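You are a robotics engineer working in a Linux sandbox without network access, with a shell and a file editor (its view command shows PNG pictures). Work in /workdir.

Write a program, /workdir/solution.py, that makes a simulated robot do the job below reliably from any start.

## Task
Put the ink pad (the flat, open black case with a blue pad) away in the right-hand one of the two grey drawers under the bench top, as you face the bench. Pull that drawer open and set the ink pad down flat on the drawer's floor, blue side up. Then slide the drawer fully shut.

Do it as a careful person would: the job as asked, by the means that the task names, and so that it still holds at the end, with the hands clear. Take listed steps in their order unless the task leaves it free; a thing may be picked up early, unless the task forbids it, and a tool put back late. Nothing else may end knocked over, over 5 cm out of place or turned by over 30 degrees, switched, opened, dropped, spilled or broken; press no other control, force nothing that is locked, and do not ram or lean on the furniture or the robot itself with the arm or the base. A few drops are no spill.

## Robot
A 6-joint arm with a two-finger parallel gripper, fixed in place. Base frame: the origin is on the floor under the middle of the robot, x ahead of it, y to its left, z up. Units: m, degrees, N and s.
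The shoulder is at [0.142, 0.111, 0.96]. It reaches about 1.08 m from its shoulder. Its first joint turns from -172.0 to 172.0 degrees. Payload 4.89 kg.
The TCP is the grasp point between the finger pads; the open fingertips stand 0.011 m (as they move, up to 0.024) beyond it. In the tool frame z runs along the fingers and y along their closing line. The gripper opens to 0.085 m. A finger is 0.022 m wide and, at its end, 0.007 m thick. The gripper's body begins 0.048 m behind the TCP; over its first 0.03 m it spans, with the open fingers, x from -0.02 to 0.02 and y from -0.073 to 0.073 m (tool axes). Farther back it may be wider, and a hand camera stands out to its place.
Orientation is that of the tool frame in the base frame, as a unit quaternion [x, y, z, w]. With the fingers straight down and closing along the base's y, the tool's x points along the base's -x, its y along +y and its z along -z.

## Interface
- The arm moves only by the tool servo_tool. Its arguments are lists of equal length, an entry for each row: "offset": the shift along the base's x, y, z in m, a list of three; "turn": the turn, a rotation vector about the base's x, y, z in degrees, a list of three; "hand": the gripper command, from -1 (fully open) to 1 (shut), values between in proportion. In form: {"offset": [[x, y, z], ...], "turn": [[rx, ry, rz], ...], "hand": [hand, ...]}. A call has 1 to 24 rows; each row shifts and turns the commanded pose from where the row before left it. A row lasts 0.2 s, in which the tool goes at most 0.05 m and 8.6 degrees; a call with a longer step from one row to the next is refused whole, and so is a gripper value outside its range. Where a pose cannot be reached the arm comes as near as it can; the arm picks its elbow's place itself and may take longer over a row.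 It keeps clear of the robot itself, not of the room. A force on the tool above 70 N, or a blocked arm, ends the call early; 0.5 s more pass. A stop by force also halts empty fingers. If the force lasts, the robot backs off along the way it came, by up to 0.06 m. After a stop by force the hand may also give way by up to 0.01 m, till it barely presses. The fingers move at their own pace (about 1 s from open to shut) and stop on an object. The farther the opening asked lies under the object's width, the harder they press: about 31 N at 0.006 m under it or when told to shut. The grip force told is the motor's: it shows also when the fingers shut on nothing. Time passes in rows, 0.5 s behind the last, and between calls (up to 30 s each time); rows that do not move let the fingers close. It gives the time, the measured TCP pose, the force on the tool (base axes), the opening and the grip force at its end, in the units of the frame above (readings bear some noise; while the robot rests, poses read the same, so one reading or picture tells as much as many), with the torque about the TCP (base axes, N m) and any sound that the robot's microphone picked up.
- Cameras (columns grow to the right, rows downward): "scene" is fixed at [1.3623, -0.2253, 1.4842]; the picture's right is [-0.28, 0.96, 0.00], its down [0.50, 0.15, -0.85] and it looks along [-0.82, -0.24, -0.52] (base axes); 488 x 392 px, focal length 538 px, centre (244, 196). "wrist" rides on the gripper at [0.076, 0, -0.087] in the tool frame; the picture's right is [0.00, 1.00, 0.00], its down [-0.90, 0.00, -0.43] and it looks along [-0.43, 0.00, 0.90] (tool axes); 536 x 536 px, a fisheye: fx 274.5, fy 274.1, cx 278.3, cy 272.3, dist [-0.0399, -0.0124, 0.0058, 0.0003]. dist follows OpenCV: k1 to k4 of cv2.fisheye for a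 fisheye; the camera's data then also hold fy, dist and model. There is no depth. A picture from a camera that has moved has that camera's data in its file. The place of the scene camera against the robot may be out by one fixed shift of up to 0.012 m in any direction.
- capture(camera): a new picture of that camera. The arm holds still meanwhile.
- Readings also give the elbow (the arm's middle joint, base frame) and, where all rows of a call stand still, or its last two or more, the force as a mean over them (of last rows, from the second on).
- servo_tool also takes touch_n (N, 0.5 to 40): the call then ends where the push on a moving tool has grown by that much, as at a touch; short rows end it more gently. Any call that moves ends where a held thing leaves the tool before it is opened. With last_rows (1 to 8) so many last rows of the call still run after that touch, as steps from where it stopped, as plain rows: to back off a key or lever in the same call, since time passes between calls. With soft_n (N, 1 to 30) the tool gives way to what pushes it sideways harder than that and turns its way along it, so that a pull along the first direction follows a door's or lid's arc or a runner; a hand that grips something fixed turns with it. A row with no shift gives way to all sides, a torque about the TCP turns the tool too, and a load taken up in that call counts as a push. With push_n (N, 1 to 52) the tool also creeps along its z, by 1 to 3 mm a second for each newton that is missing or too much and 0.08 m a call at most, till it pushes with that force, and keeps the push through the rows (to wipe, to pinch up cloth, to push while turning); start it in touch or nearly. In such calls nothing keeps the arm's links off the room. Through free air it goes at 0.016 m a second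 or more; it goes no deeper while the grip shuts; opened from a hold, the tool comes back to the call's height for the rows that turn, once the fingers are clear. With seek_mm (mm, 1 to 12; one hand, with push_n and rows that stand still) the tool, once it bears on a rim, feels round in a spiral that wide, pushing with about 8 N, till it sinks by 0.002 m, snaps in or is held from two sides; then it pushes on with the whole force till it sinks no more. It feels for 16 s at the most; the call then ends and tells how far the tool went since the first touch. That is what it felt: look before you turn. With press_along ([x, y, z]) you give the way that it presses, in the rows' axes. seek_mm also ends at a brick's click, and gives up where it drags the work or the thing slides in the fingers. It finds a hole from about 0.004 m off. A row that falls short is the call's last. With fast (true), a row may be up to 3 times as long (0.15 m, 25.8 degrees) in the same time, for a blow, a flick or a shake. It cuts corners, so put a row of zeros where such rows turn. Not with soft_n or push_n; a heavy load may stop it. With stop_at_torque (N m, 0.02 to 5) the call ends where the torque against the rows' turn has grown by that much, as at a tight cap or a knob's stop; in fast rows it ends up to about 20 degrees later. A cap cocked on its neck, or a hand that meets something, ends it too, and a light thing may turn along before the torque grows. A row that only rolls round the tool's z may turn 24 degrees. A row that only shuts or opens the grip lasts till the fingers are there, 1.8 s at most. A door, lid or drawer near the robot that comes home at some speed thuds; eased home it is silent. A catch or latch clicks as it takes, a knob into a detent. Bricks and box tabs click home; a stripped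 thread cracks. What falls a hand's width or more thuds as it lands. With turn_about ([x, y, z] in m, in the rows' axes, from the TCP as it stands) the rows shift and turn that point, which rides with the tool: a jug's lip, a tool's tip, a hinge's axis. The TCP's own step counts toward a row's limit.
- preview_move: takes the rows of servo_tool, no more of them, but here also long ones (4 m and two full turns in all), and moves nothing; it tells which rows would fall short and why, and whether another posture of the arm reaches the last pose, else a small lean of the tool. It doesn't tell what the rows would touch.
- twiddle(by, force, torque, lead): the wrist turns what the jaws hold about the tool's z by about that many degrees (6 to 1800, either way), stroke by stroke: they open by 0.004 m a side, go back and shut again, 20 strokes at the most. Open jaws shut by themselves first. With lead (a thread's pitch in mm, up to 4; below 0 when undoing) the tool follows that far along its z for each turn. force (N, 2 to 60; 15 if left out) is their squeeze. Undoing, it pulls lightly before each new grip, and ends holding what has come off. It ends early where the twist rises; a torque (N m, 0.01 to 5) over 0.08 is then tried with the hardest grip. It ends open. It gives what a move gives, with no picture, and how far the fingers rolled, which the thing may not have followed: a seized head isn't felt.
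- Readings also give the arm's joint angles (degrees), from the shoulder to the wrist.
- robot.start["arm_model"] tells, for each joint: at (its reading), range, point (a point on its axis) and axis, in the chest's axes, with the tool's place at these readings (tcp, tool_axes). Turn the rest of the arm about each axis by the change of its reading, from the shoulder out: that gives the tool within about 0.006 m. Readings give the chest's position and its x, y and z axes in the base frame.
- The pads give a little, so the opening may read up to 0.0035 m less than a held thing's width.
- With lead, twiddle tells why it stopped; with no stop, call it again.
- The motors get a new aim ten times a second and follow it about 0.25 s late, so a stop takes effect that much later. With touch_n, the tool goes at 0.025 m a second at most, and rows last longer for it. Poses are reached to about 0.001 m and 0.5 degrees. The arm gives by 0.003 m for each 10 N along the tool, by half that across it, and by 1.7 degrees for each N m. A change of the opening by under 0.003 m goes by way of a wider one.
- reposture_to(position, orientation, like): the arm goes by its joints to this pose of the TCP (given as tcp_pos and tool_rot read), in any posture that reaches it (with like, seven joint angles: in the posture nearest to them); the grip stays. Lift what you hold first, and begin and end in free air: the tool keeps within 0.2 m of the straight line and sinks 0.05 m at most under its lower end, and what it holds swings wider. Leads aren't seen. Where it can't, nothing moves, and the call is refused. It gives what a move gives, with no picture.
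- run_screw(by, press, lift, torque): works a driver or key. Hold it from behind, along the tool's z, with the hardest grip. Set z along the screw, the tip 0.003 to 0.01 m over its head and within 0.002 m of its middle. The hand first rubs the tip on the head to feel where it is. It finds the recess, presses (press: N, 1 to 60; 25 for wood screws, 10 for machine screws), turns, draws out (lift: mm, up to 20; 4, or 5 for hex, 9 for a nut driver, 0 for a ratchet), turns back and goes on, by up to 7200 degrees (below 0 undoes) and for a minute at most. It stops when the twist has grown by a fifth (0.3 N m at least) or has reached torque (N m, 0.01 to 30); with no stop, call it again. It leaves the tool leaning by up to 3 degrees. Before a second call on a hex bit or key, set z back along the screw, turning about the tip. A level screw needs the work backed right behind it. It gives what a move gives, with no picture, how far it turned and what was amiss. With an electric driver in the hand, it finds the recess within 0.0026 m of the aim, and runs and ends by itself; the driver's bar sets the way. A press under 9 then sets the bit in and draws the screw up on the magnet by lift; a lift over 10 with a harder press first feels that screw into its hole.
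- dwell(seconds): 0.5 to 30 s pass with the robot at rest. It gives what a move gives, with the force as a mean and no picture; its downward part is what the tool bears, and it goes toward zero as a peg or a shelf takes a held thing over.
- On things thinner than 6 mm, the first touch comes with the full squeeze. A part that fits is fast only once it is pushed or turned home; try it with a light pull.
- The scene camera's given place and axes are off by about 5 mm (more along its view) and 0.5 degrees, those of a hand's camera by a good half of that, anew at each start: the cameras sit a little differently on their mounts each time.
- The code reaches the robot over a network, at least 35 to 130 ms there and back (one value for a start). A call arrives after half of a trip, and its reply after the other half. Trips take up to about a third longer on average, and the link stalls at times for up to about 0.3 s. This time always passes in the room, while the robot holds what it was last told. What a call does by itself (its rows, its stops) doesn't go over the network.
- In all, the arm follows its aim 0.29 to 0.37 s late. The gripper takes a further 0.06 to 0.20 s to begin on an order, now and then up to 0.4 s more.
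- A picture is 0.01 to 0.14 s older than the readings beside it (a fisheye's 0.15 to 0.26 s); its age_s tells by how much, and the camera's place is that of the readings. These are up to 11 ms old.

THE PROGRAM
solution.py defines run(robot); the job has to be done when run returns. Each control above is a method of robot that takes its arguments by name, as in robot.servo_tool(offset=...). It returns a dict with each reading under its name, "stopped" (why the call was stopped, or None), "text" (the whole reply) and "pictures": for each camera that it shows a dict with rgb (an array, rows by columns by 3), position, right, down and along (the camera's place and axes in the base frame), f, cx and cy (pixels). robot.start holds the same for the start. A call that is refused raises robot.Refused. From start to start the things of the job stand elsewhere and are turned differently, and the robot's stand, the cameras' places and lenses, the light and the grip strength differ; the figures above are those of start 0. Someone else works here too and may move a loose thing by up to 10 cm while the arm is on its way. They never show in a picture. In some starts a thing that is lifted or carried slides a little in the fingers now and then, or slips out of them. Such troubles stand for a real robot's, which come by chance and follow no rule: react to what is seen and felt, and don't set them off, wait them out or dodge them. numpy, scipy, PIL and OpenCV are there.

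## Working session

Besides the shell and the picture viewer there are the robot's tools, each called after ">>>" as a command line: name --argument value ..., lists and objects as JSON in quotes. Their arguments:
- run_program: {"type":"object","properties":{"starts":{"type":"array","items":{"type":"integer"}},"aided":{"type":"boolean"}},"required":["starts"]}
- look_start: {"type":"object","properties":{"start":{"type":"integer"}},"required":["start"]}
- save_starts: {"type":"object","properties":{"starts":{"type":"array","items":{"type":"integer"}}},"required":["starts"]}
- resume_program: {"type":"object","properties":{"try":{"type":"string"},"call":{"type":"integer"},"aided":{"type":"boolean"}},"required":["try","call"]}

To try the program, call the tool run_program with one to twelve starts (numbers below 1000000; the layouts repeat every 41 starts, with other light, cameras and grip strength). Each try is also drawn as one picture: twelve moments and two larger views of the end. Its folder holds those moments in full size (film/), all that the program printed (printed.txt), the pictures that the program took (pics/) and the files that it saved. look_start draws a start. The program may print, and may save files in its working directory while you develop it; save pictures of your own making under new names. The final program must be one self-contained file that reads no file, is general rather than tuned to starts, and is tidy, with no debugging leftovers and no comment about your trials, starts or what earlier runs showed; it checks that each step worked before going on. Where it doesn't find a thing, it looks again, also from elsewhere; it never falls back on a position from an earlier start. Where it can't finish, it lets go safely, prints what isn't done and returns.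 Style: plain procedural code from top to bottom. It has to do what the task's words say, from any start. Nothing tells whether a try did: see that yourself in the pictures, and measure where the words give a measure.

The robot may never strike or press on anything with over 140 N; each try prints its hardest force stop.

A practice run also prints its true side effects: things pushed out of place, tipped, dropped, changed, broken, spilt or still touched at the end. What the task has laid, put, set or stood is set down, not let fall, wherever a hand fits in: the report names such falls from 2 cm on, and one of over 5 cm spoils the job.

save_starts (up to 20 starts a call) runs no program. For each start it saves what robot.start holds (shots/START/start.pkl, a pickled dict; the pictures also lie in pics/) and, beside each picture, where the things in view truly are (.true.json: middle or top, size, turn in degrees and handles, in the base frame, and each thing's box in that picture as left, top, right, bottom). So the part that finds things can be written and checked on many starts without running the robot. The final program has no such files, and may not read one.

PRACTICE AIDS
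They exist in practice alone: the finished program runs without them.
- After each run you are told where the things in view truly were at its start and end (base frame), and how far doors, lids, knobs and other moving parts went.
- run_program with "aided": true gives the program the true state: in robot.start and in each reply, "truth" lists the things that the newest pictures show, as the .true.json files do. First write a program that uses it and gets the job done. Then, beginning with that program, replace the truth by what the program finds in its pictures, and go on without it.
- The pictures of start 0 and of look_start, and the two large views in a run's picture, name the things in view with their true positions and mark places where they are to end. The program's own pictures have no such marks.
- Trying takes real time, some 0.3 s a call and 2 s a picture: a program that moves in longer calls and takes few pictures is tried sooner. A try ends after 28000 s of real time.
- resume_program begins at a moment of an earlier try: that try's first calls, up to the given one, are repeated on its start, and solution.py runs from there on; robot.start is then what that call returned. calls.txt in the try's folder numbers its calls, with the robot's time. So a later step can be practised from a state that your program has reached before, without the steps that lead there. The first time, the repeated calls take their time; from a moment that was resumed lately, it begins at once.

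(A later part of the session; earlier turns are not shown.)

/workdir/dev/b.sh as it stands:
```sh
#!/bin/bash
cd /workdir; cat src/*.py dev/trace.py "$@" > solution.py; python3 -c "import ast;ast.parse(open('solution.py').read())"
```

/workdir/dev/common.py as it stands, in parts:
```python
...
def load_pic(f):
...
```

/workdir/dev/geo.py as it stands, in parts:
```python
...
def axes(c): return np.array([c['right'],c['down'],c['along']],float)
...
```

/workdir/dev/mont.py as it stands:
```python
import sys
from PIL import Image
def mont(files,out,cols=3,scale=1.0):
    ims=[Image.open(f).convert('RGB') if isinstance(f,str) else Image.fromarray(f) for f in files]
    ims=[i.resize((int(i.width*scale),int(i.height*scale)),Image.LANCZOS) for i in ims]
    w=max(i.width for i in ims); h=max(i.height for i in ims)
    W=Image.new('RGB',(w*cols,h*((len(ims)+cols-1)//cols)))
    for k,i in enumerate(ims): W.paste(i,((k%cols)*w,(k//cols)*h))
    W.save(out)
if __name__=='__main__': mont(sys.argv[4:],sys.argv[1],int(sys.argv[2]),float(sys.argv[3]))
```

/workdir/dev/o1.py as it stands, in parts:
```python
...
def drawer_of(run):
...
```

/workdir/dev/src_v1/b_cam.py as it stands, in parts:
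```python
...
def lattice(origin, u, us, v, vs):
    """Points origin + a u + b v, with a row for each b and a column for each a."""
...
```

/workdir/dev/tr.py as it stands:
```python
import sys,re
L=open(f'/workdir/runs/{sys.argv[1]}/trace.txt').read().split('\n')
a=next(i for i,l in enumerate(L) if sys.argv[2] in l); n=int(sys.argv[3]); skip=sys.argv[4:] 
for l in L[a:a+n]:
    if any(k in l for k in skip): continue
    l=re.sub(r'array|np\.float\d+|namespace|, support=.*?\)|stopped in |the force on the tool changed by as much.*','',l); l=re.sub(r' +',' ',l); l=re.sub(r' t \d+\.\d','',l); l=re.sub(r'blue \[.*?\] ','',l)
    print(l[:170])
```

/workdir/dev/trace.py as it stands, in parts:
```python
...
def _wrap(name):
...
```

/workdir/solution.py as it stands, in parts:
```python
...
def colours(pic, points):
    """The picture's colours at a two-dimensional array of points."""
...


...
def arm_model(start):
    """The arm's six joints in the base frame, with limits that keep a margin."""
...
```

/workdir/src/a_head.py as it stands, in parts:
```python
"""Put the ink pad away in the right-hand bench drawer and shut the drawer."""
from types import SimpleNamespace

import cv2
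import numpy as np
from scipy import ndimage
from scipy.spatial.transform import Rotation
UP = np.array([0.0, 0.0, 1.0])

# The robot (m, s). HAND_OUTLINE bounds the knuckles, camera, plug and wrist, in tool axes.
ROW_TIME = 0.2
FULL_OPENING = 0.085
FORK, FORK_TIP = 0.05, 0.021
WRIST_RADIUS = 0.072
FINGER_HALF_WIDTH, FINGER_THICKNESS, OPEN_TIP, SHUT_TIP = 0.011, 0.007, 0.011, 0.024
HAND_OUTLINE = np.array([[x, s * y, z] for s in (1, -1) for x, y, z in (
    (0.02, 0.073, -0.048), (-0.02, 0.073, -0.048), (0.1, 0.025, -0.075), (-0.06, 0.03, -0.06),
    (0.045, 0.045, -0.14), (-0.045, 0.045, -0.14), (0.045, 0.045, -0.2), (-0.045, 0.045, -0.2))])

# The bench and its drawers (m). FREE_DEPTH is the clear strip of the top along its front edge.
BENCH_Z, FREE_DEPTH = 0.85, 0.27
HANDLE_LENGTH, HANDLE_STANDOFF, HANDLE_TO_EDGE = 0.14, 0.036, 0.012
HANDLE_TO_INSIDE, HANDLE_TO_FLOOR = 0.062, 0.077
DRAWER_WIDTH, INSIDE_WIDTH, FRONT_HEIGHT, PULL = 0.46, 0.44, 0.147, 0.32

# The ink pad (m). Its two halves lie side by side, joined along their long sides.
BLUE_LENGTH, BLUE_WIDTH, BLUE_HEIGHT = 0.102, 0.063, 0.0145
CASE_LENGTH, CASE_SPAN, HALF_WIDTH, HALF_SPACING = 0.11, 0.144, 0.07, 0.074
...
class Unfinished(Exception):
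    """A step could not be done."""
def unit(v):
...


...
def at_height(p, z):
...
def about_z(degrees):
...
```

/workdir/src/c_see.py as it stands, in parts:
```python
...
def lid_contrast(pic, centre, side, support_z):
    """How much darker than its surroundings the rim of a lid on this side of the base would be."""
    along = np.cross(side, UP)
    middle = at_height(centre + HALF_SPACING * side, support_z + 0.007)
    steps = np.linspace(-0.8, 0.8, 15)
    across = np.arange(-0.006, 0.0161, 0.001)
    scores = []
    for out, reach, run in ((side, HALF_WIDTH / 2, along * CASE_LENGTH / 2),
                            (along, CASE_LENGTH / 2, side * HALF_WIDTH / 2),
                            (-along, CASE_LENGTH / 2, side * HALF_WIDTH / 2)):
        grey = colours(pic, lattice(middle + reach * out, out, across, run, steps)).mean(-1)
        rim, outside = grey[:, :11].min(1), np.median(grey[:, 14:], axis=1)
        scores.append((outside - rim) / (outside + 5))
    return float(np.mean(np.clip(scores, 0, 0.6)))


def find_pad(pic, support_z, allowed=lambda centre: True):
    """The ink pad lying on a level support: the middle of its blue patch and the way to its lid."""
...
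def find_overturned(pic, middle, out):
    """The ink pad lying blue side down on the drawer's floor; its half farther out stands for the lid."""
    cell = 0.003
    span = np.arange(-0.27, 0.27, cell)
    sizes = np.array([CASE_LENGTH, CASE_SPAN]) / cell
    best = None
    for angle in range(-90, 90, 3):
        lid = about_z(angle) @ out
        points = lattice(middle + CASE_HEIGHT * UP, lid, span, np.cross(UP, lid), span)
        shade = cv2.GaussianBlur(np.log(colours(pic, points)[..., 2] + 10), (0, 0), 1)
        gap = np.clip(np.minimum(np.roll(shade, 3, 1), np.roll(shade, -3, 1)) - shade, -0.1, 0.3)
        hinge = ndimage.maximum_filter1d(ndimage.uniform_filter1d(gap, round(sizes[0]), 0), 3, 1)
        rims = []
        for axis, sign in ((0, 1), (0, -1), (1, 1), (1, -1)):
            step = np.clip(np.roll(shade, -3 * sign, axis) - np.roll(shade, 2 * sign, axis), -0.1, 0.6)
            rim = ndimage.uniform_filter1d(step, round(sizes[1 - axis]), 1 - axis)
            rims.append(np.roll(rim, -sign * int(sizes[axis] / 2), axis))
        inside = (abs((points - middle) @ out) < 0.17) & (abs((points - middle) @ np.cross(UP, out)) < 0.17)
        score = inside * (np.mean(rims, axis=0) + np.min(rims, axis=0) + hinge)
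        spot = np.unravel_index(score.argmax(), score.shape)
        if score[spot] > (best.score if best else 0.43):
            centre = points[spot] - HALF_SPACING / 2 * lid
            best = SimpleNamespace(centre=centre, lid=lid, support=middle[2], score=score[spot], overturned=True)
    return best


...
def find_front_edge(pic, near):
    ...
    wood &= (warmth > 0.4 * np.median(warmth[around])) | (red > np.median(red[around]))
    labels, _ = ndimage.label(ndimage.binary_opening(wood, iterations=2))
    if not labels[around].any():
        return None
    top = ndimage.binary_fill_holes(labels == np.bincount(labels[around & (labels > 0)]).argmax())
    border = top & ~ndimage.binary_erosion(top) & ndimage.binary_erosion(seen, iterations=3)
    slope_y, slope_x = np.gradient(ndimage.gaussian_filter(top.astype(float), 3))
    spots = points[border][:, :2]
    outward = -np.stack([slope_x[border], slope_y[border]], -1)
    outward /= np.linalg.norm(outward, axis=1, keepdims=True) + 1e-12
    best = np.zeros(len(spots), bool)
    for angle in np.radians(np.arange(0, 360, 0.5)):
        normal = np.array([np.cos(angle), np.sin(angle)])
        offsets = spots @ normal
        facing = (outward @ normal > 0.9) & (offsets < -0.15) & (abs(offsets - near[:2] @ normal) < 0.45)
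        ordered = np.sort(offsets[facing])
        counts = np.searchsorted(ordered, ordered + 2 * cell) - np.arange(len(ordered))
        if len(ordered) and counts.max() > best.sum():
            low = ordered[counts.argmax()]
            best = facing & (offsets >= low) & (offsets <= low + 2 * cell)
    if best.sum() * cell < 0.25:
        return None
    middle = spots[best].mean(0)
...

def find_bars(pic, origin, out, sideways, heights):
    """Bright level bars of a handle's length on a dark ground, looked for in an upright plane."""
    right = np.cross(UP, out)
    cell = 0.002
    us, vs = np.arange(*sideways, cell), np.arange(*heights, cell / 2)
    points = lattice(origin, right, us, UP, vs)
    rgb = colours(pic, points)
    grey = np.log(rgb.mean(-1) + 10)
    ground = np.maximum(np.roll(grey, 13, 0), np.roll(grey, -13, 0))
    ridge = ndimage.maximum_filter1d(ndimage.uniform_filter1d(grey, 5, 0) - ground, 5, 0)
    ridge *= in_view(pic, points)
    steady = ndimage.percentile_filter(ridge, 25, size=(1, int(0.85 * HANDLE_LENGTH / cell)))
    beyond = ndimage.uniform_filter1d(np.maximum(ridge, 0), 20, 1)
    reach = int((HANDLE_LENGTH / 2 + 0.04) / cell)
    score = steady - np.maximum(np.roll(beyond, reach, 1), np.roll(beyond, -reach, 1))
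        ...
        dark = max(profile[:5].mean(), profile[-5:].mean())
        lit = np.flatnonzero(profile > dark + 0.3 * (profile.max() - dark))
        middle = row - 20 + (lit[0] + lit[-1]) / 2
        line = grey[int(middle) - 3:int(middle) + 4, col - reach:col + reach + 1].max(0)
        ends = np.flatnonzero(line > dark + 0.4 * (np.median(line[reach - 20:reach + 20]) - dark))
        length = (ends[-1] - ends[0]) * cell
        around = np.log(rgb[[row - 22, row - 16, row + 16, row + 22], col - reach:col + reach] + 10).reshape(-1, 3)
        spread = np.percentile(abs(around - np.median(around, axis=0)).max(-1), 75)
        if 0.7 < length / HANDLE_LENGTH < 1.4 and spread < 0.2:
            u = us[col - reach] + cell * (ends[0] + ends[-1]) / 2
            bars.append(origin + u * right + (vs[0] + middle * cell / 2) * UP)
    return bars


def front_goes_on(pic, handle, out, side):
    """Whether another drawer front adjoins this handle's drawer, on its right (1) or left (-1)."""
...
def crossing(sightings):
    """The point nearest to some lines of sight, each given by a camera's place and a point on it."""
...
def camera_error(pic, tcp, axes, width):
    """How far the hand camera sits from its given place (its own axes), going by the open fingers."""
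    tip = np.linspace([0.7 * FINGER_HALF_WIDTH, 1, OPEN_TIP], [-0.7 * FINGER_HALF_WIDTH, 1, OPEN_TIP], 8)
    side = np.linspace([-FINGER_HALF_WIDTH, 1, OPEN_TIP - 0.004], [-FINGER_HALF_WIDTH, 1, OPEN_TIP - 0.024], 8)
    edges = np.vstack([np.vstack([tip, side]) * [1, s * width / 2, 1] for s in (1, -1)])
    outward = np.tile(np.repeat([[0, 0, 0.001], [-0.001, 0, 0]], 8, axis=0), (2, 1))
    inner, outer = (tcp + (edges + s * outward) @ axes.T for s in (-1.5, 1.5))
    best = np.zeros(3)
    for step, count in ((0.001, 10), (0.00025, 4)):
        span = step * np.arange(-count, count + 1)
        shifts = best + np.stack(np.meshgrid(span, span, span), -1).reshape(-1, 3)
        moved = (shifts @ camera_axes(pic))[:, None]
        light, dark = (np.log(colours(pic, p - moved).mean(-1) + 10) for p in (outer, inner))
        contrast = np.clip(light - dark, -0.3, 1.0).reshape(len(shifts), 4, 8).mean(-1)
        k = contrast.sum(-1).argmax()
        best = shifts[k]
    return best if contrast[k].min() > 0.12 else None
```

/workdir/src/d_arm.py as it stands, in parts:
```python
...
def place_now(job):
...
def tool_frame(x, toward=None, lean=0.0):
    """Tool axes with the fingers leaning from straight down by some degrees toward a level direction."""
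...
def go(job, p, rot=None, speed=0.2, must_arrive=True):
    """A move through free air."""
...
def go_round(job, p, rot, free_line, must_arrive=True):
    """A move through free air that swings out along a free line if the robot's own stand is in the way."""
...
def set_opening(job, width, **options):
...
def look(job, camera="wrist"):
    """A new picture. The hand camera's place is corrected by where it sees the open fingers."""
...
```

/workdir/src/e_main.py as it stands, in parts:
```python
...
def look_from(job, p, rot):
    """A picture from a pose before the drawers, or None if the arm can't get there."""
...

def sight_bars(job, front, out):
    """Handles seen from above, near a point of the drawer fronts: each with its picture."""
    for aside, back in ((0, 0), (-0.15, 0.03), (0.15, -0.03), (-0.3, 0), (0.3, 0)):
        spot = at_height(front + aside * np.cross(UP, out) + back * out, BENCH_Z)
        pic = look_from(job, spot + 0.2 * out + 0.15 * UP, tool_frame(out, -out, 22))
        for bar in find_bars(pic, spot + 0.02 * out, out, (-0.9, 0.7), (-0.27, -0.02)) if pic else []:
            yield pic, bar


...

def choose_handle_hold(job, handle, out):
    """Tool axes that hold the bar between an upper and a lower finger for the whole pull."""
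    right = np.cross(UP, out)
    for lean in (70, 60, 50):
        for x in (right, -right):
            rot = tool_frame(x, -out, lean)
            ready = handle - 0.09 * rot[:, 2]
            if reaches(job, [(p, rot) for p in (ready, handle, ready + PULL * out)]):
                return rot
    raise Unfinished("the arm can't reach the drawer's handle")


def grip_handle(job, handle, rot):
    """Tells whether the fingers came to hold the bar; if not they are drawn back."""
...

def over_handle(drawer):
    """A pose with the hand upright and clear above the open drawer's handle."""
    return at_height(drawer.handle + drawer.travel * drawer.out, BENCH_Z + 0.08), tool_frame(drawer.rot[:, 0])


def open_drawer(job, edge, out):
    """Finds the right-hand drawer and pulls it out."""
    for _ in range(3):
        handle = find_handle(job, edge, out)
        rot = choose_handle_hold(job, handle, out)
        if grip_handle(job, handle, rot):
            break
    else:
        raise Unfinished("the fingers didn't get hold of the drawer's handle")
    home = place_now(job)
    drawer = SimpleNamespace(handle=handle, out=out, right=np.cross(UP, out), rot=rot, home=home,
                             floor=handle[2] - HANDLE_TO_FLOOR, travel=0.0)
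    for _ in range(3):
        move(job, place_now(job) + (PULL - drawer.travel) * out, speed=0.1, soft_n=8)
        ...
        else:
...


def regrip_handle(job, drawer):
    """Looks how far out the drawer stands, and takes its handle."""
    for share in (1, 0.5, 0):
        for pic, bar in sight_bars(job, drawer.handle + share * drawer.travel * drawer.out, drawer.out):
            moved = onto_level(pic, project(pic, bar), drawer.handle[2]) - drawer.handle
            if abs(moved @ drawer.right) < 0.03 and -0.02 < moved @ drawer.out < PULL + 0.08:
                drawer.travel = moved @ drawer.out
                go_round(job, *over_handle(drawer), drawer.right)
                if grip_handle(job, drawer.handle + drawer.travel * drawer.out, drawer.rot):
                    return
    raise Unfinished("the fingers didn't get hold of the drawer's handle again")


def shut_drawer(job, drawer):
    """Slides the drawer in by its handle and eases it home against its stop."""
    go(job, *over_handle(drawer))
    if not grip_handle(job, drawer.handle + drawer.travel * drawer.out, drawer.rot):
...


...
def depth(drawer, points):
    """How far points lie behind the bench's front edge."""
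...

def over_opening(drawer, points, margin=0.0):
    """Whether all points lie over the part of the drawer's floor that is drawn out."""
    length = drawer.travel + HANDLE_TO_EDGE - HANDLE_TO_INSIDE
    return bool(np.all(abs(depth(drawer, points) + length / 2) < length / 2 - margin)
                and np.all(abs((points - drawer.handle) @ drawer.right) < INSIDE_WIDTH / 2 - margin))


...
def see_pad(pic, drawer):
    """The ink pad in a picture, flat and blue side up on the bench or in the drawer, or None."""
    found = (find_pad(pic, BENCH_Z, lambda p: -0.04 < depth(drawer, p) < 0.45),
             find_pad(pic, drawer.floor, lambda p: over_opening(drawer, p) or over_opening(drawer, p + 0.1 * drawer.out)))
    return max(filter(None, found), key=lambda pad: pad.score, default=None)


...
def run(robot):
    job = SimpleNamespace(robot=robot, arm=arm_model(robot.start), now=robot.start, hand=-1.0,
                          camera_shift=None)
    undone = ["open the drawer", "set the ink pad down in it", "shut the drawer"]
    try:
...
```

```bash
cd /workdir && python3 - <<'EOF'
s=open('src/c_see.py').read()
s=s.replace('''def find_bars(pic, origin, out, sideways, heights):
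    """Bright level bars of a handle's length on a dark ground, looked for in an upright plane."""
    right = np.cross(UP, out)
    cell = 0.002
    us, vs = np.arange(*sideways, cell), np.arange(*heights, cell / 2)
    points = lattice(origin, right, us, UP, vs)
''','''def find_bars(pic, origin, right, right_span, across, across_span):
    """Bright bars of a handle's length on a dark ground, looked for in a plane along them."""
    cell = 0.002
    us, vs = np.arange(*right_span, cell), np.arange(*across_span, cell / 2)
    points = lattice(origin, right, us, across, vs)
''')
s=s.replace("bars.append(origin + u * right + (vs[0] + middle * cell / 2) * UP)","bars.append(origin + u * right + (vs[0] + middle * cell / 2) * across)")
open('src/c_see.py','w').write(s)

s=open('src/e_main.py').read()
a=s.index('def sight_bars'); b=s.index('def choose_handle_hold')
s=s[:a]+'''def sight_handles(job, edge, out):
    """Handles, seen from above, that have another drawer on their left and none on their right."""
    right = np.cross(UP, out)
    for aside, back in ((0, 0), (-0.15, 0.03), (0.15, -0.03), (-0.3, 0), (0.3, 0)):
        spot = edge + aside * right + back * out
        pic = look_from(job, spot + 0.2 * out + 0.15 * UP, tool_frame(out, -out, 22))
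        for bar in find_bars(pic, spot + 0.02 * out, right, (-0.9, 0.7), UP, (-0.27, -0.02)) if pic else []:
            if front_goes_on(pic, bar, out, -1) and not front_goes_on(pic, bar, out, 1):
                yield pic, bar


def find_handle(job, edge, out):
    """The middle of the right-hand drawer's handle, from a high and a low view."""
    for high, bar in sight_handles(job, edge, out):
        low = look_from(job, at_height(bar + 0.2 * out, BENCH_Z - 0.03), tool_frame(out, -out, 50))
        for again in find_bars(low, bar, np.cross(UP, out), (-0.25, 0.25), UP, (-0.1, 0.1)) if low else []:
            handle = crossing([(high["position"], bar), (low["position"], again)])
            apart = np.linalg.norm(np.cross(handle - again, unit(again - low["position"])))
            if apart < 0.008 and abs((handle - bar) @ out) < 0.09:
                return handle
    raise Unfinished("the drawer's handle wasn't seen")


'''+s[b:]
a=s.index('def over_handle'); b=s.index('def open_drawer')
s=s[:a]+'''def over_handle(drawer):
    """A pose with the hand upright above the drawer's handle, and clear of the bench's edge."""
    spot = drawer.handle + max(drawer.travel, 0.15) * drawer.out
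    return at_height(spot, BENCH_Z + 0.08), tool_frame(drawer.rot[:, 0])


'''+s[b:]
a=s.index('def regrip_handle'); b=s.index('def shut_drawer')
s=s[:a]+'''def regrip_handle(job, drawer):
    """Looks from above how far out the drawer stands, and takes its handle."""
    for aside in (0, -0.08, 0.08):
        p, rot = over_handle(drawer)
        go_round(job, p + aside * drawer.right, rot, drawer.right, must_arrive=False)
        for bar in find_bars(look(job), drawer.handle, drawer.right, (-0.2, 0.2), drawer.out, (-0.06, PULL + 0.1)):
            if abs((bar - drawer.handle) @ drawer.right) < 0.03:
                drawer.travel = (bar - drawer.handle) @ drawer.out
                go(job, *over_handle(drawer))
                if grip_handle(job, drawer.handle + drawer.travel * drawer.out, drawer.rot):
                    return
                break
    raise Unfinished("the fingers didn't get hold of the drawer's handle again")


'''+s[b:]
open('src/e_main.py','w').write(s)
EOF
cat > dev/e8.py <<'EOF'

# practice only: handle lost early in the pull, wrong travel at shutting, handle lost near home
_move=move; _m=[0]
def move(job,p,rot=None,speed=0.2,rest=2,**o):
    if o.get('soft_n')==8 and rot is None:
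        _m[0]+=1
        d=p-place_now(job)
        if _m[0]==1:
            _move(job,place_now(job)+d*0.06,rot,speed,rest,**o); set_opening(job,0.045); return True
        if _m[0]==2:
            _move(job,place_now(job)+d*0.6,rot,speed,rest,**o); set_opening(job,0.045); return True
        if _m[0]==4:
            _move(job,place_now(job)+d*0.8,rot,speed,rest,**o); return True
    return _move(job,p,rot,speed,rest,**o)
_sd=shut_drawer
def shut_drawer(job,drawer):
    drawer.travel+=0.03
    return _sd(job,drawer)
def stow_pad(job,drawer,guess): return True
_wrap('find_bars')
EOF
dev/b.sh dev/e8.py
```

```text
(no output)
```

>>> run_program --starts '[279,251,246,283,269,280]' --aided true

```text
start 279: the program ran to its end; ended at 42 s after 28 calls; force stops 0; side effects: none; picture: runs/028_start279/film.png
truly, at the start (base frame, m): right bench drawer middle [0.622, -0.589, 0.691], slid to 0.0 (shut 0.0, open 0.38); ink pad middle [0.567, -0.618, 0.858], turned -145.0 degrees
truly, at the end (base frame, m): right bench drawer middle [0.605, -0.589, 0.691], slid to 0.0176 (shut 0.0, open 0.38); ink pad middle [0.567, -0.618, 0.858], turned -145.0 degrees
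truly, parts that move: right bench drawer slides from 0 (shut) to 380 (open) mm: 0 at the start, 0 to 17.6 on the way, 17.6 at the end
Not done: open the drawer, set the ink pad down in it, shut the drawer (the fingers didn't get hold of the drawer's handle again).

start 251: the program ran to its end; ended at 42 s after 28 calls; force stops 0; side effects: none; picture: runs/028_start251/film.png
truly, at the start (base frame, m): right bench drawer middle [1.085, -0.149, 0.691], slid to 0.0 (shut 0.0, open 0.38); ink pad middle [0.986, -0.136, 0.858], turned -130.0 degrees
truly, at the end (base frame, m): right bench drawer middle [1.073, -0.137, 0.691], slid to 0.0168 (shut 0.0, open 0.38); ink pad middle [0.986, -0.136, 0.858], turned -130.0 degrees
truly, parts that move: right bench drawer slides from 0 (shut) to 380 (open) mm: 0 at the start, 0 to 16.8 on the way, 16.8 at the end
Not done: open the drawer, set the ink pad down in it, shut the drawer (the fingers didn't get hold of the drawer's handle again).

start 246: the program ran to its end; ended at 45 s after 28 calls; force stops 0; side effects: none; picture: runs/028_start246/film.png
truly, at the start (base frame, m): right bench drawer middle [0.611, -0.872, 0.691], slid to 0.0 (shut 0.0, open 0.38); ink pad middle [0.52, -0.8, 0.858], turned 9.0 degrees
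truly, at the end (base frame, m): right bench drawer middle [0.611, -0.854, 0.691], slid to 0.0181 (shut 0.0, open 0.38); ink pad middle [0.52, -0.8, 0.858], turned 9.0 degrees
truly, parts that move: right bench drawer slides from 0 (shut) to 380 (open) mm: 0 at the start, 0 to 18.1 on the way, 18.1 at the end
Not done: open the drawer, set the ink pad down in it, shut the drawer (the fingers didn't get hold of the drawer's handle again).

start 283: the program ran to its end; ended at 45 s after 28 calls; force stops 0; side effects: none; picture: runs/028_start283/film.png
truly, at the start (base frame, m): right bench drawer middle [0.661, -0.872, 0.691], slid to 0.0 (shut 0.0, open 0.38); ink pad middle [0.48, -0.816, 0.858], turned 151.0 degrees
truly, at the end (base frame, m): right bench drawer middle [0.661, -0.855, 0.691], slid to 0.0172 (shut 0.0, open 0.38); ink pad middle [0.48, -0.816, 0.858], turned 151.0 degrees
truly, parts that move: right bench drawer slides from 0 (shut) to 380 (open) mm: 0 at the start, 0 to 17.2 on the way, 17.2 at the end
Not done: open the drawer, set the ink pad down in it, shut the drawer (the fingers didn't get hold of the drawer's handle again).

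start 269: the program ran to its end; ended at 42 s after 28 calls; force stops 0; side effects: none; picture: runs/028_start269/film.png
truly, at the start (base frame, m): right bench drawer middle [1.049, -0.184, 0.691], slid to 0.0 (shut 0.0, open 0.38); ink pad middle [0.943, -0.229, 0.858], turned 179.0 degrees
truly, at the end (base frame, m): right bench drawer middle [1.036, -0.171, 0.691], slid to 0.0187 (shut 0.0, open 0.38); ink pad middle [0.943, -0.229, 0.858], turned 179.0 degrees
truly, parts that move: right bench drawer slides from 0 (shut) to 380 (open) mm: 0 at the start, 0 to 18.7 on the way, 18.7 at the end
Not done: open the drawer, set the ink pad down in it, shut the drawer (the fingers didn't get hold of the drawer's handle again).

start 280: the program ran to its end; ended at 42 s after 28 calls; force stops 0; side effects: none; picture: runs/028_start280/film.png
truly, at the start (base frame, m): right bench drawer middle [1.014, -0.361, 0.691], slid to 0.0 (shut 0.0, open 0.38); ink pad middle [0.872, -0.333, 0.858], turned -152.0 degrees
truly, at the end (base frame, m): right bench drawer middle [1.001, -0.348, 0.691], slid to 0.0189 (shut 0.0, open 0.38); ink pad middle [0.872, -0.333, 0.858], turned -152.0 degrees
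truly, parts that move: right bench drawer slides from 0 (shut) to 380 (open) mm: 0 at the start, 0 to 18.9 on the way, 18.9 at the end
Not done: open the drawer, set the ink pad down in it, shut the drawer (the fingers didn't get hold of the drawer's handle again).
```

```bash
cd /workdir && python3 dev/tr.py 028_start251 "find_handle" 40 preview | cut -c1-170; ls runs/028_start251/pics | grep png | tr '\n' ' '; python3 - <<'EOF'
import sys; sys.path.insert(0,'dev')
from common import *
fs=sorted(glob.glob('runs/028_start251/pics/*wrist.png'))[-3:]+sorted(glob.glob('runs/028_start279/pics/*wrist.png'))[-3:]
mont([np.array(Image.open(f).convert('RGB')) for f in fs],'dev/v.png',3,0.8)
EOF
```

```text
7 look_from<find_handle PIC wrist TRUE c [0.986, -0.136, 0.858] lid [ 0.77 -0.64] tilt 0
 = find_bars [([ 0.9395, -0.0035, 0.7315])] (0.06s)
 = find_handle [ 0.9452 -0.0099 0.7291] (0.61s)
8 set_opening<grip_handle [0.7978, 0.1373, 0.8171] F [-0.1, 0.1, -0.1] w 0.0455 J [12, 50, 92, 175, 130, 45] 
10 go<go_round [0.897, 0.0371, 0.7551] F [0.2, -0.1, 0.3] w 0.0455 J [5, 75, 68, 204, 136, -67] 
11 grip_handle<open_drawer [0.9391, -0.0049, 0.7338] F [-0.0, -0.1, 0.4] w 0.0455 J [1, 81, 57, 200, 133, -69] 
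12 set_opening<grip_handle [0.9388, -0.0041, 0.7327] F [-1.7, 2.4, 0.1] w 0.0094 J [1, 81, 58, 200, 133, -69] 
13 open_drawer<run [0.9269, 0.0077, 0.7328] F [3.6, 0.3, 0.4] w 0.0094 J [2, 80, 60, 201, 134, -69] 
14 set_opening<open_drawer [0.9255, 0.0084, 0.7331] F [0.6, 0.1, -0.6] w 0.0453 J [2, 80, 60, 202, 134, -69] 
15 set_opening<release_handle [0.9255, 0.0084, 0.7331] F [-0.2, 0.1, -0.2] w 0.0453 J [2, 80, 60, 202, 134, -69] 
16 go<release_handle [0.8851, 0.0494, 0.7544] F [-0.3, -0.1, -0.1] w 0.0453 J [6, 74, 70, 204, 137, -66] 
17 set_opening<release_handle [0.8851, 0.0493, 0.7544] F [0.0, 0.0, -0.0] w 0.0854 J [6, 74, 70, 204, 137, -66] 
19 go<go_round [0.8389, 0.0958, 0.9297] F [-0.0, 0.1, 0.3] w 0.0854 J [-2, 43, 60, 104, 90, -47] 
20 regrip_handle<open_drawer PIC wrist TRUE c [0.986, -0.136, 0.858] lid [ 0.77 -0.64] tilt 0
 = find_bars [] (0.14s)
22 go<go_round [0.8994, 0.1509, 0.9315] F [0.2, 0.0, 0.1] w 0.0854 J [1, 55, 38, 94, 90, -43] 
23 regrip_handle<open_drawer PIC wrist TRUE c [0.986, -0.136, 0.858] lid [ 0.77 -0.64] tilt 0
 = find_bars [] (0.17s)
25 go<go_round [0.7835, 0.0457, 0.9267] F [-0.2, -0.4, -0.4] w 0.0854 J [-7, 35, 75, 110, 89, -52] 
26 regrip_handle<open_drawer PIC wrist TRUE c [0.986, -0.136, 0.858] lid [ 0.77 -0.64] tilt 0
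 = find_bars [] (0.14s)
27 set_opening<let_go [0.7836, 0.0458, 0.9267] F [-0.1, 0.2, -0.0] w 0.0854 J [-7, 35, 75, 110, 89, -52] 
28 feel<let_go [0.7821, 0.044, 1.0084] F [0.6, -0.4, 0.3] w 0.0854 J [-7, 32, 68, 99, 89, -52] 

000_scene.png 000_wrist.png 001_scene.png 004_wrist.png 008_wrist.png 025_wrist.png 028_wrist.png 032_wrist.png 
```

View /workdir/dev/v.png

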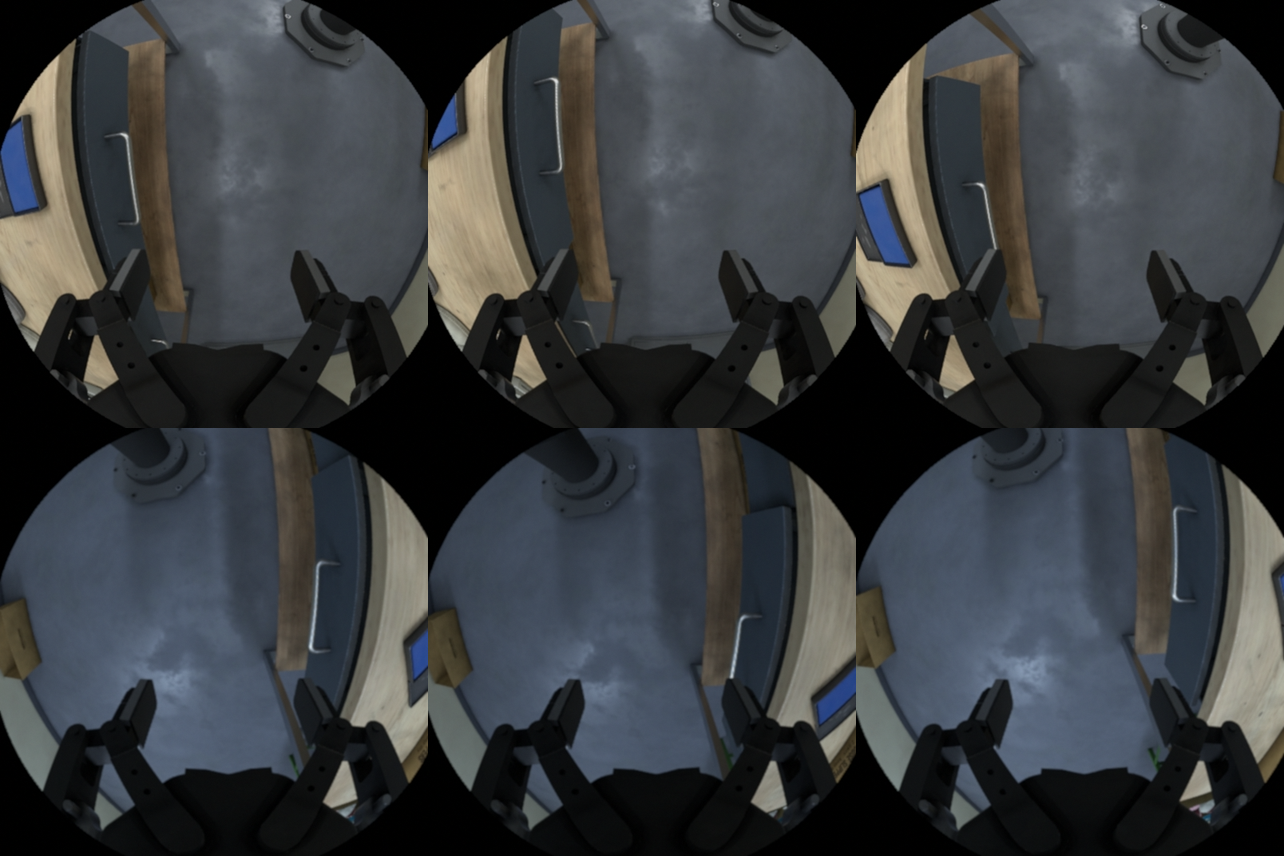

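```bash
cd /workdir && python3 - <<'EOF'
s=open('src/c_see.py').read()
s=s.replace('''def find_bars(pic, origin, right, right_span, across, across_span):
    """Bright bars of a handle's length on a dark ground, looked for in a plane along them."""''','''def find_bars(pic, origin, right, right_span, across, across_span, plain_ground=True):
    """Bright bars of a handle's length on a dark ground, looked for in a plane along them."""''')
s=s.replace("if 0.7 < length / HANDLE_LENGTH < 1.4 and spread < 0.2:","if 0.7 < length / HANDLE_LENGTH < 1.4 and (spread < 0.2 or not plain_ground):")
open('src/c_see.py','w').write(s)
s=open('src/e_main.py').read()
s=s.replace('''        for bar in find_bars(look(job), drawer.handle, drawer.right, (-0.2, 0.2), drawer.out, (-0.06, PULL + 0.1)):
            if abs((bar - drawer.handle) @ drawer.right) < 0.03:
                drawer.travel = (bar - drawer.handle) @ drawer.out
                go(job, *over_handle(drawer))
                if grip_handle(job, drawer.handle + drawer.travel * drawer.out, drawer.rot):
                    return
                break
''','''        bars = find_bars(look(job), drawer.handle, drawer.right, (-0.14, 0.14), drawer.out, (-0.05, PULL + 0.09),
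                         plain_ground=False)
        if bars:
            drawer.travel = (bars[0] - drawer.handle) @ drawer.out
            go(job, *over_handle(drawer))
            if grip_handle(job, drawer.handle + drawer.travel * drawer.out, drawer.rot):
                return
''')
open('src/e_main.py','w').write(s)
EOF
cat > dev/h1.py <<'EOF'
from o1 import *
for run in sorted(glob.glob('runs/028_*')):
    d=drawer_of(run)
    if d is None: continue
    r=[]
    for f in sorted(glob.glob(run+'/pics/*wrist.png'))[-3:]:
        pic=load_pic(f)
        r.append([np.round([(b-d.handle)@d.out,(b-d.handle)@d.right],3).tolist() for b in find_bars(pic,d.handle,d.right,(-0.14,0.14),d.out,(-0.05,0.41),False)])
    print(run,r)
for run in sorted(glob.glob('runs/026_*')):
    d=drawer_of(run)
    if d is None: continue
    r=[]
    for f in sorted(glob.glob(run+'/pics/*wrist.png'))[3:4]:
        pic=load_pic(f)
        r.append([np.round([(b-d.handle)@d.out,(b-d.handle)@d.right],3).tolist() for b in find_bars(pic,d.handle,d.right,(-0.14,0.14),d.out,(-0.05,0.41),False)])
    print(run,r)
EOF
python3 dev/h1.py
```

```text
runs/028_start246 [[[0.019, 0.001]], [[0.02, 0.001]], [[0.019, 0.017]]]
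runs/028_start251 [[[0.017, 0.003]], [[0.018, 0.003]], [[0.017, 0.015]]]
runs/028_start269 [[[0.02, 0.004]], [[0.02, 0.004]], [[0.021, 0.02]]]
runs/028_start279 [[[0.02, 0.0]], [[0.02, -0.016]], [[0.02, 0.001]]]
runs/028_start280 [[[0.016, -0.0]], [[0.017, 0.0]], [[0.016, 0.015]]]
runs/028_start283 [[[0.016, -0.002]], [[0.016, -0.003]], [[0.016, 0.012]]]
runs/026_start205 [[[0.317, -0.002]]]
runs/026_start210 [[[0.322, -0.002]]]
runs/026_start222 [[[0.319, -0.001]]]
runs/026_start238 [[[0.322, 0.004]]]
runs/026_start239 [[[0.318, 0.001]]]
runs/026_start242 [[[0.32, 0.001]]]
```

```bash
cd /workdir && dev/b.sh dev/e8.py
```

```text
(no output)
```

>>> run_program --starts '[279,251,246,283,269,280]' --aided true

```text
start 279: the program ran to its end; ended at 189 s after 96 calls; force stops 0; side effects: none; picture: runs/029_start279/film.png
truly, at the start (base frame, m): right bench drawer middle [0.622, -0.589, 0.691], slid to 0.0 (shut 0.0, open 0.38); ink pad middle [0.567, -0.618, 0.858], turned -145.0 degrees
truly, at the end (base frame, m): right bench drawer middle [0.622, -0.589, 0.691], slid to 0.0 (shut 0.0, open 0.38); ink pad middle [0.567, -0.618, 0.858], turned -145.0 degrees
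truly, parts that move: right bench drawer slides from 0 (shut) to 380 (open) mm: 0 at the start, 0 to 316.8 on the way, 0 at the end
The ink pad lies in the right-hand drawer, and the drawer is shut.

start 251: the program ran to its end; ended at 170 s after 84 calls; force stops 0; side effects: none; picture: runs/029_start251/film.png
truly, at the start (base frame, m): right bench drawer middle [1.085, -0.149, 0.691], slid to 0.0 (shut 0.0, open 0.38); ink pad middle [0.986, -0.136, 0.858], turned -130.0 degrees
truly, at the end (base frame, m): right bench drawer middle [1.085, -0.149, 0.691], slid to 0.0 (shut 0.0, open 0.38); ink pad middle [0.986, -0.136, 0.858], turned -130.0 degrees
truly, parts that move: right bench drawer slides from 0 (shut) to 380 (open) mm: 0 at the start, 0 to 319 on the way, 0 at the end
The ink pad lies in the right-hand drawer, and the drawer is shut.

start 246: the program ran to its end; ended at 178 s after 84 calls; force stops 0; side effects: none; picture: runs/029_start246/film.png
truly, at the start (base frame, m): right bench drawer middle [0.611, -0.872, 0.691], slid to 0.0 (shut 0.0, open 0.38); ink pad middle [0.52, -0.8, 0.858], turned 9.0 degrees
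truly, at the end (base frame, m): right bench drawer middle [0.611, -0.872, 0.691], slid to 0.0 (shut 0.0, open 0.38); ink pad middle [0.52, -0.8, 0.858], turned 9.0 degrees
truly, parts that move: right bench drawer slides from 0 (shut) to 380 (open) mm: 0 at the start, 0 to 318.1 on the way, 0 at the end
The ink pad lies in the right-hand drawer, and the drawer is shut.

start 283: the program ran to its end; ended at 173 s after 84 calls; force stops 0; side effects: none; picture: runs/029_start283/film.png
truly, at the start (base frame, m): right bench drawer middle [0.661, -0.872, 0.691], slid to 0.0 (shut 0.0, open 0.38); ink pad middle [0.48, -0.816, 0.858], turned 151.0 degrees
truly, at the end (base frame, m): right bench drawer middle [0.661, -0.872, 0.691], slid to 0.0 (shut 0.0, open 0.38); ink pad middle [0.48, -0.816, 0.858], turned 151.0 degrees
truly, parts that move: right bench drawer slides from 0 (shut) to 380 (open) mm: 0 at the start, 0 to 317.1 on the way, 0 at the end
The ink pad lies in the right-hand drawer, and the drawer is shut.

start 269: the program ran to its end; ended at 174 s after 84 calls; force stops 0; side effects: none; picture: runs/029_start269/film.png
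truly, at the start (base frame, m): right bench drawer middle [1.049, -0.184, 0.691], slid to 0.0 (shut 0.0, open 0.38); ink pad middle [0.943, -0.229, 0.858], turned 179.0 degrees
truly, at the end (base frame, m): right bench drawer middle [1.049, -0.184, 0.691], slid to 0.0 (shut 0.0, open 0.38); ink pad middle [0.943, -0.229, 0.858], turned 179.0 degrees
truly, parts that move: right bench drawer slides from 0 (shut) to 380 (open) mm: 0 at the start, 0 to 321 on the way, 0 at the end
The ink pad lies in the right-hand drawer, and the drawer is shut.

start 280: the program ran to its end; ended at 170 s after 84 calls; force stops 0; side effects: none; picture: runs/029_start280/film.png
truly, at the start (base frame, m): right bench drawer middle [1.014, -0.361, 0.691], slid to 0.0 (shut 0.0, open 0.38); ink pad middle [0.872, -0.333, 0.858], turned -152.0 degrees
truly, at the end (base frame, m): right bench drawer middle [1.014, -0.361, 0.691], slid to -0.0 (shut 0.0, open 0.38); ink pad middle [0.872, -0.333, 0.858], turned -152.0 degrees
truly, parts that move: right bench drawer slides from 0 (shut) to 380 (open) mm: 0 at the start, 0 to 320.3 on the way, -0 at the end
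The ink pad lies in the right-hand drawer, and the drawer is shut.
```

```bash
cd /workdir && cat src/*.py > /tmp/s.py && awk 'length>118{print FILENAME": "FNR": "length": "$0}' src/*.py; python3 -m pyflakes /tmp/s.py 2>&1 | head; python3 - <<'EOF'
import ast,re
s=open('/tmp/s.py').read(); t=ast.parse(s)
names=[n.name for n in t.body if isinstance(n,(ast.FunctionDef,ast.ClassDef))]
for n in t.body:
    if isinstance(n,ast.Assign):
        for x in ast.walk(n.targets[0]):
            if isinstance(x,ast.Name): names.append(x.id)
for n in names:
    c=len(re.findall(r'\b'+n+r'\b',s))
    if c<2: print('unused',n)
for f in [n for n in t.body if isinstance(n,ast.FunctionDef)]:
    st={x.id for x in ast.walk(f) if isinstance(x,ast.Name) and isinstance(x.ctx,ast.Store)}|{a.arg for a in f.args.args}
    ld={x.id for x in ast.walk(f) if isinstance(x,ast.Name) and isinstance(x.ctx,ast.Load)}
    u=st-ld-{'_'}
    if u: print(f.name,u)
    sh=st&set(names)
    if sh: print('shadow',f.name,sh)
EOF
```

```text
src/e_main.py: 15: 119:         go(job, at_height(job.arm.points[0] + 0.55 * way, BENCH_Z + 0.3), tool_frame(-way, way, 15), must_arrive=False)
src/e_main.py: 179: 120:     return at_height(drawer.handle + (drawer.travel - HANDLE_TO_EDGE - HANDLE_TO_INSIDE) / 2 * drawer.out, drawer.floor)
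src/e_main.py: 194: 122:              find_pad(pic, drawer.floor, lambda p: over_opening(drawer, p) or over_opening(drawer, p + 0.1 * drawer.out)))
src/e_main.py: 235: 122:         return over_opening(drawer, points[points[:, 2] < BENCH_Z - 0.02], 0.008) and depth(drawer, points).max() < -0.008
src/e_main.py: 416: 125:                 over_bench = [(lifted + s * (brink - lifted), about_z(s * angle) @ rot) for s in np.linspace(0, 1, legs + 1)]
src/e_main.py: 451: 121:     """Takes the held pad into the drawer, or back onto the bench if it slides there; tells if it was set down inside."""
python3.13: No module named pyflakes
shadow lid_contrast {'run'}
shadow find_front_edge {'outward'}
shadow camera_error {'outward'}
```

```bash
cd /workdir && rm -rf dev/src_v2 && cp -r src dev/src_v2 && python3 - <<'EOF'
def sub(f,pairs):
    s=open(f).read()
    for a,b in pairs:
        assert s.count(a)==1,(f,a,s.count(a))
        s=s.replace(a,b)
    open(f,'w').write(s)

sub('src/a_head.py',[
('''"""Put the ink pad away in the right-hand bench drawer and shut the drawer."""
''','''"""Put the ink pad away in the right-hand bench drawer and shut the drawer.

The fixed camera gives the bench and the ink pad roughly; the hand camera gives the handle and the
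pad exactly; heights and the drawer's stop are felt. run(), at the end, has the steps in their order.
"""
'''),
('''# The robot (m, s). HAND_OUTLINE bounds the knuckles, camera, plug and wrist, in tool axes.
ROW_TIME = 0.2
FULL_OPENING = 0.085
FORK, FORK_TIP = 0.05, 0.021
WRIST_RADIUS = 0.072
FINGER_HALF_WIDTH, FINGER_THICKNESS, OPEN_TIP, SHUT_TIP = 0.011, 0.007, 0.011, 0.024
''','''# The robot (m, s). A TIP is how far the fingertips stand beyond the TCP; FORK is a part-open hand.
# HAND_OUTLINE bounds the knuckles, camera, plug and wrist, in tool axes.
ROW_TIME = 0.2
FULL_OPENING, FORK = 0.085, 0.05
OPEN_TIP, FORK_TIP, SHUT_TIP = 0.011, 0.021, 0.024
FINGER_HALF_WIDTH, FINGER_THICKNESS, WRIST_RADIUS = 0.011, 0.007, 0.072
'''),
('''# The bench and its drawers (m). FREE_DEPTH is the clear strip of the top along its front edge.
''','''# The bench and its drawers (m). FREE_DEPTH is the clear strip of the top along its front edge;
# FRONT_HEIGHT is that of a drawer's front over its floor; PULL is how far the drawer is drawn out.
'''),
('''# The ink pad (m). Its two halves lie side by side, joined along their long sides.
''','''# The ink pad (m). Its two halves, the base with the blue pad and the lid, lie side by side.
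'''),
])
sub('src/c_see.py',[
('''    for out, reach, run in ((side, HALF_WIDTH / 2, along * CASE_LENGTH / 2),
                            (along, CASE_LENGTH / 2, side * HALF_WIDTH / 2),
                            (-along, CASE_LENGTH / 2, side * HALF_WIDTH / 2)):
        grey = colours(pic, lattice(middle + reach * out, out, across, run, steps)).mean(-1)
''','''    for out, reach, half_rim in ((side, HALF_WIDTH / 2, along * CASE_LENGTH / 2),
                                 (along, CASE_LENGTH / 2, side * HALF_WIDTH / 2),
                                 (-along, CASE_LENGTH / 2, side * HALF_WIDTH / 2)):
        grey = colours(pic, lattice(middle + reach * out, out, across, half_rim, steps)).mean(-1)
'''),
('''    outward = -np.stack([slope_x[border], slope_y[border]], -1)
    outward /= np.linalg.norm(outward, axis=1, keepdims=True) + 1e-12
''','''    normals = -np.stack([slope_x[border], slope_y[border]], -1)
    normals /= np.linalg.norm(normals, axis=1, keepdims=True) + 1e-12
'''),
("facing = (outward @ normal > 0.9)","facing = (normals @ normal > 0.9)"),
('''    outward = np.tile(np.repeat([[0, 0, 0.001], [-0.001, 0, 0]], 8, axis=0), (2, 1))
    inner, outer = (tcp + (edges + s * outward) @ axes.T for s in (-1.5, 1.5))
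''','''    off_edge = np.tile(np.repeat([[0, 0, 0.0015], [-0.0015, 0, 0]], 8, axis=0), (2, 1))
    inner, outer = (tcp + (edges + s * off_edge) @ axes.T for s in (-1, 1))
'''),
('''    """The ink pad lying blue side down on the drawer's floor; its half farther out stands for the lid."""''',
 '''    """The ink pad blue side down on the drawer's floor, by its rim and hinge; its outer half is taken as the lid."""'''),
])
sub('src/e_main.py',[
('''        go(job, at_height(job.arm.points[0] + 0.55 * way, BENCH_Z + 0.3), tool_frame(-way, way, 15), must_arrive=False)
''','''        p = at_height(job.arm.points[0] + 0.55 * way, BENCH_Z + 0.3)
        go(job, p, tool_frame(-way, way, 15), must_arrive=False)
'''),
('''def over_opening(drawer, points, margin=0.0):
    """Whether all points lie over the part of the drawer's floor that is drawn out."""
    length = drawer.travel + HANDLE_TO_EDGE - HANDLE_TO_INSIDE
''','''def opening_length(drawer):
    """How much of the drawer's floor is drawn out from under the bench top."""
    return drawer.travel + HANDLE_TO_EDGE - HANDLE_TO_INSIDE


def over_opening(drawer, points, margin=0.0):
    """Whether all points lie over the part of the drawer's floor that is drawn out."""
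    length = opening_length(drawer)
'''),
('''    return at_height(drawer.handle + (drawer.travel - HANDLE_TO_EDGE - HANDLE_TO_INSIDE) / 2 * drawer.out, drawer.floor)
''','''    return at_height(drawer.handle + (opening_length(drawer) / 2 - HANDLE_TO_EDGE) * drawer.out, drawer.floor)
'''),
('''    found = (find_pad(pic, BENCH_Z, lambda p: -0.04 < depth(drawer, p) < 0.45),
             find_pad(pic, drawer.floor, lambda p: over_opening(drawer, p) or over_opening(drawer, p + 0.1 * drawer.out)))
    return max(filter(None, found), key=lambda pad: pad.score, default=None)
''','''    on_bench = find_pad(pic, BENCH_Z, lambda p: -0.04 < depth(drawer, p) < 0.45)
    inside = find_pad(pic, drawer.floor, lambda p: any(over_opening(drawer, p + s * drawer.out) for s in (0, 0.1)))
    return max(filter(None, (on_bench, inside)), key=lambda pad: pad.score, default=None)
'''),
('''        return over_opening(drawer, points[points[:, 2] < BENCH_Z - 0.02], 0.008) and depth(drawer, points).max() < -0.008
''','''        sunk = points[points[:, 2] < BENCH_Z - 0.02]
        return over_opening(drawer, sunk, 0.008) and depth(drawer, points).max() < -0.008
'''),
('''                over_bench = [(lifted + s * (brink - lifted), about_z(s * angle) @ rot) for s in np.linspace(0, 1, legs + 1)]
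''','''                shares = np.linspace(0, 1, legs + 1)
                over_bench = [(lifted + s * (brink - lifted), about_z(s * angle) @ rot) for s in shares]
'''),
('''    """Takes the held pad into the drawer, or back onto the bench if it slides there; tells if it was set down inside."""''',
 '''    """Takes the held pad into the drawer, unless it slides over the bench; tells whether it was set down inside."""'''),
('''    job = SimpleNamespace(robot=robot, arm=arm_model(robot.start), now=robot.start, hand=-1.0,
                          camera_shift=None)
''','''    job = SimpleNamespace(robot=robot, arm=arm_model(robot.start), now=robot.start, hand=-1.0, camera_shift=None)
'''),
])
EOF
cat src/*.py > solution.py && python3 -c "import ast;ast.parse(open('solution.py').read())" && awk 'length>119' solution.py | wc -l; grep -n "truth\|open(\|pickle\|trace" solution.py; cp solution.py dev/clean_v2.py
```

```text
0
```

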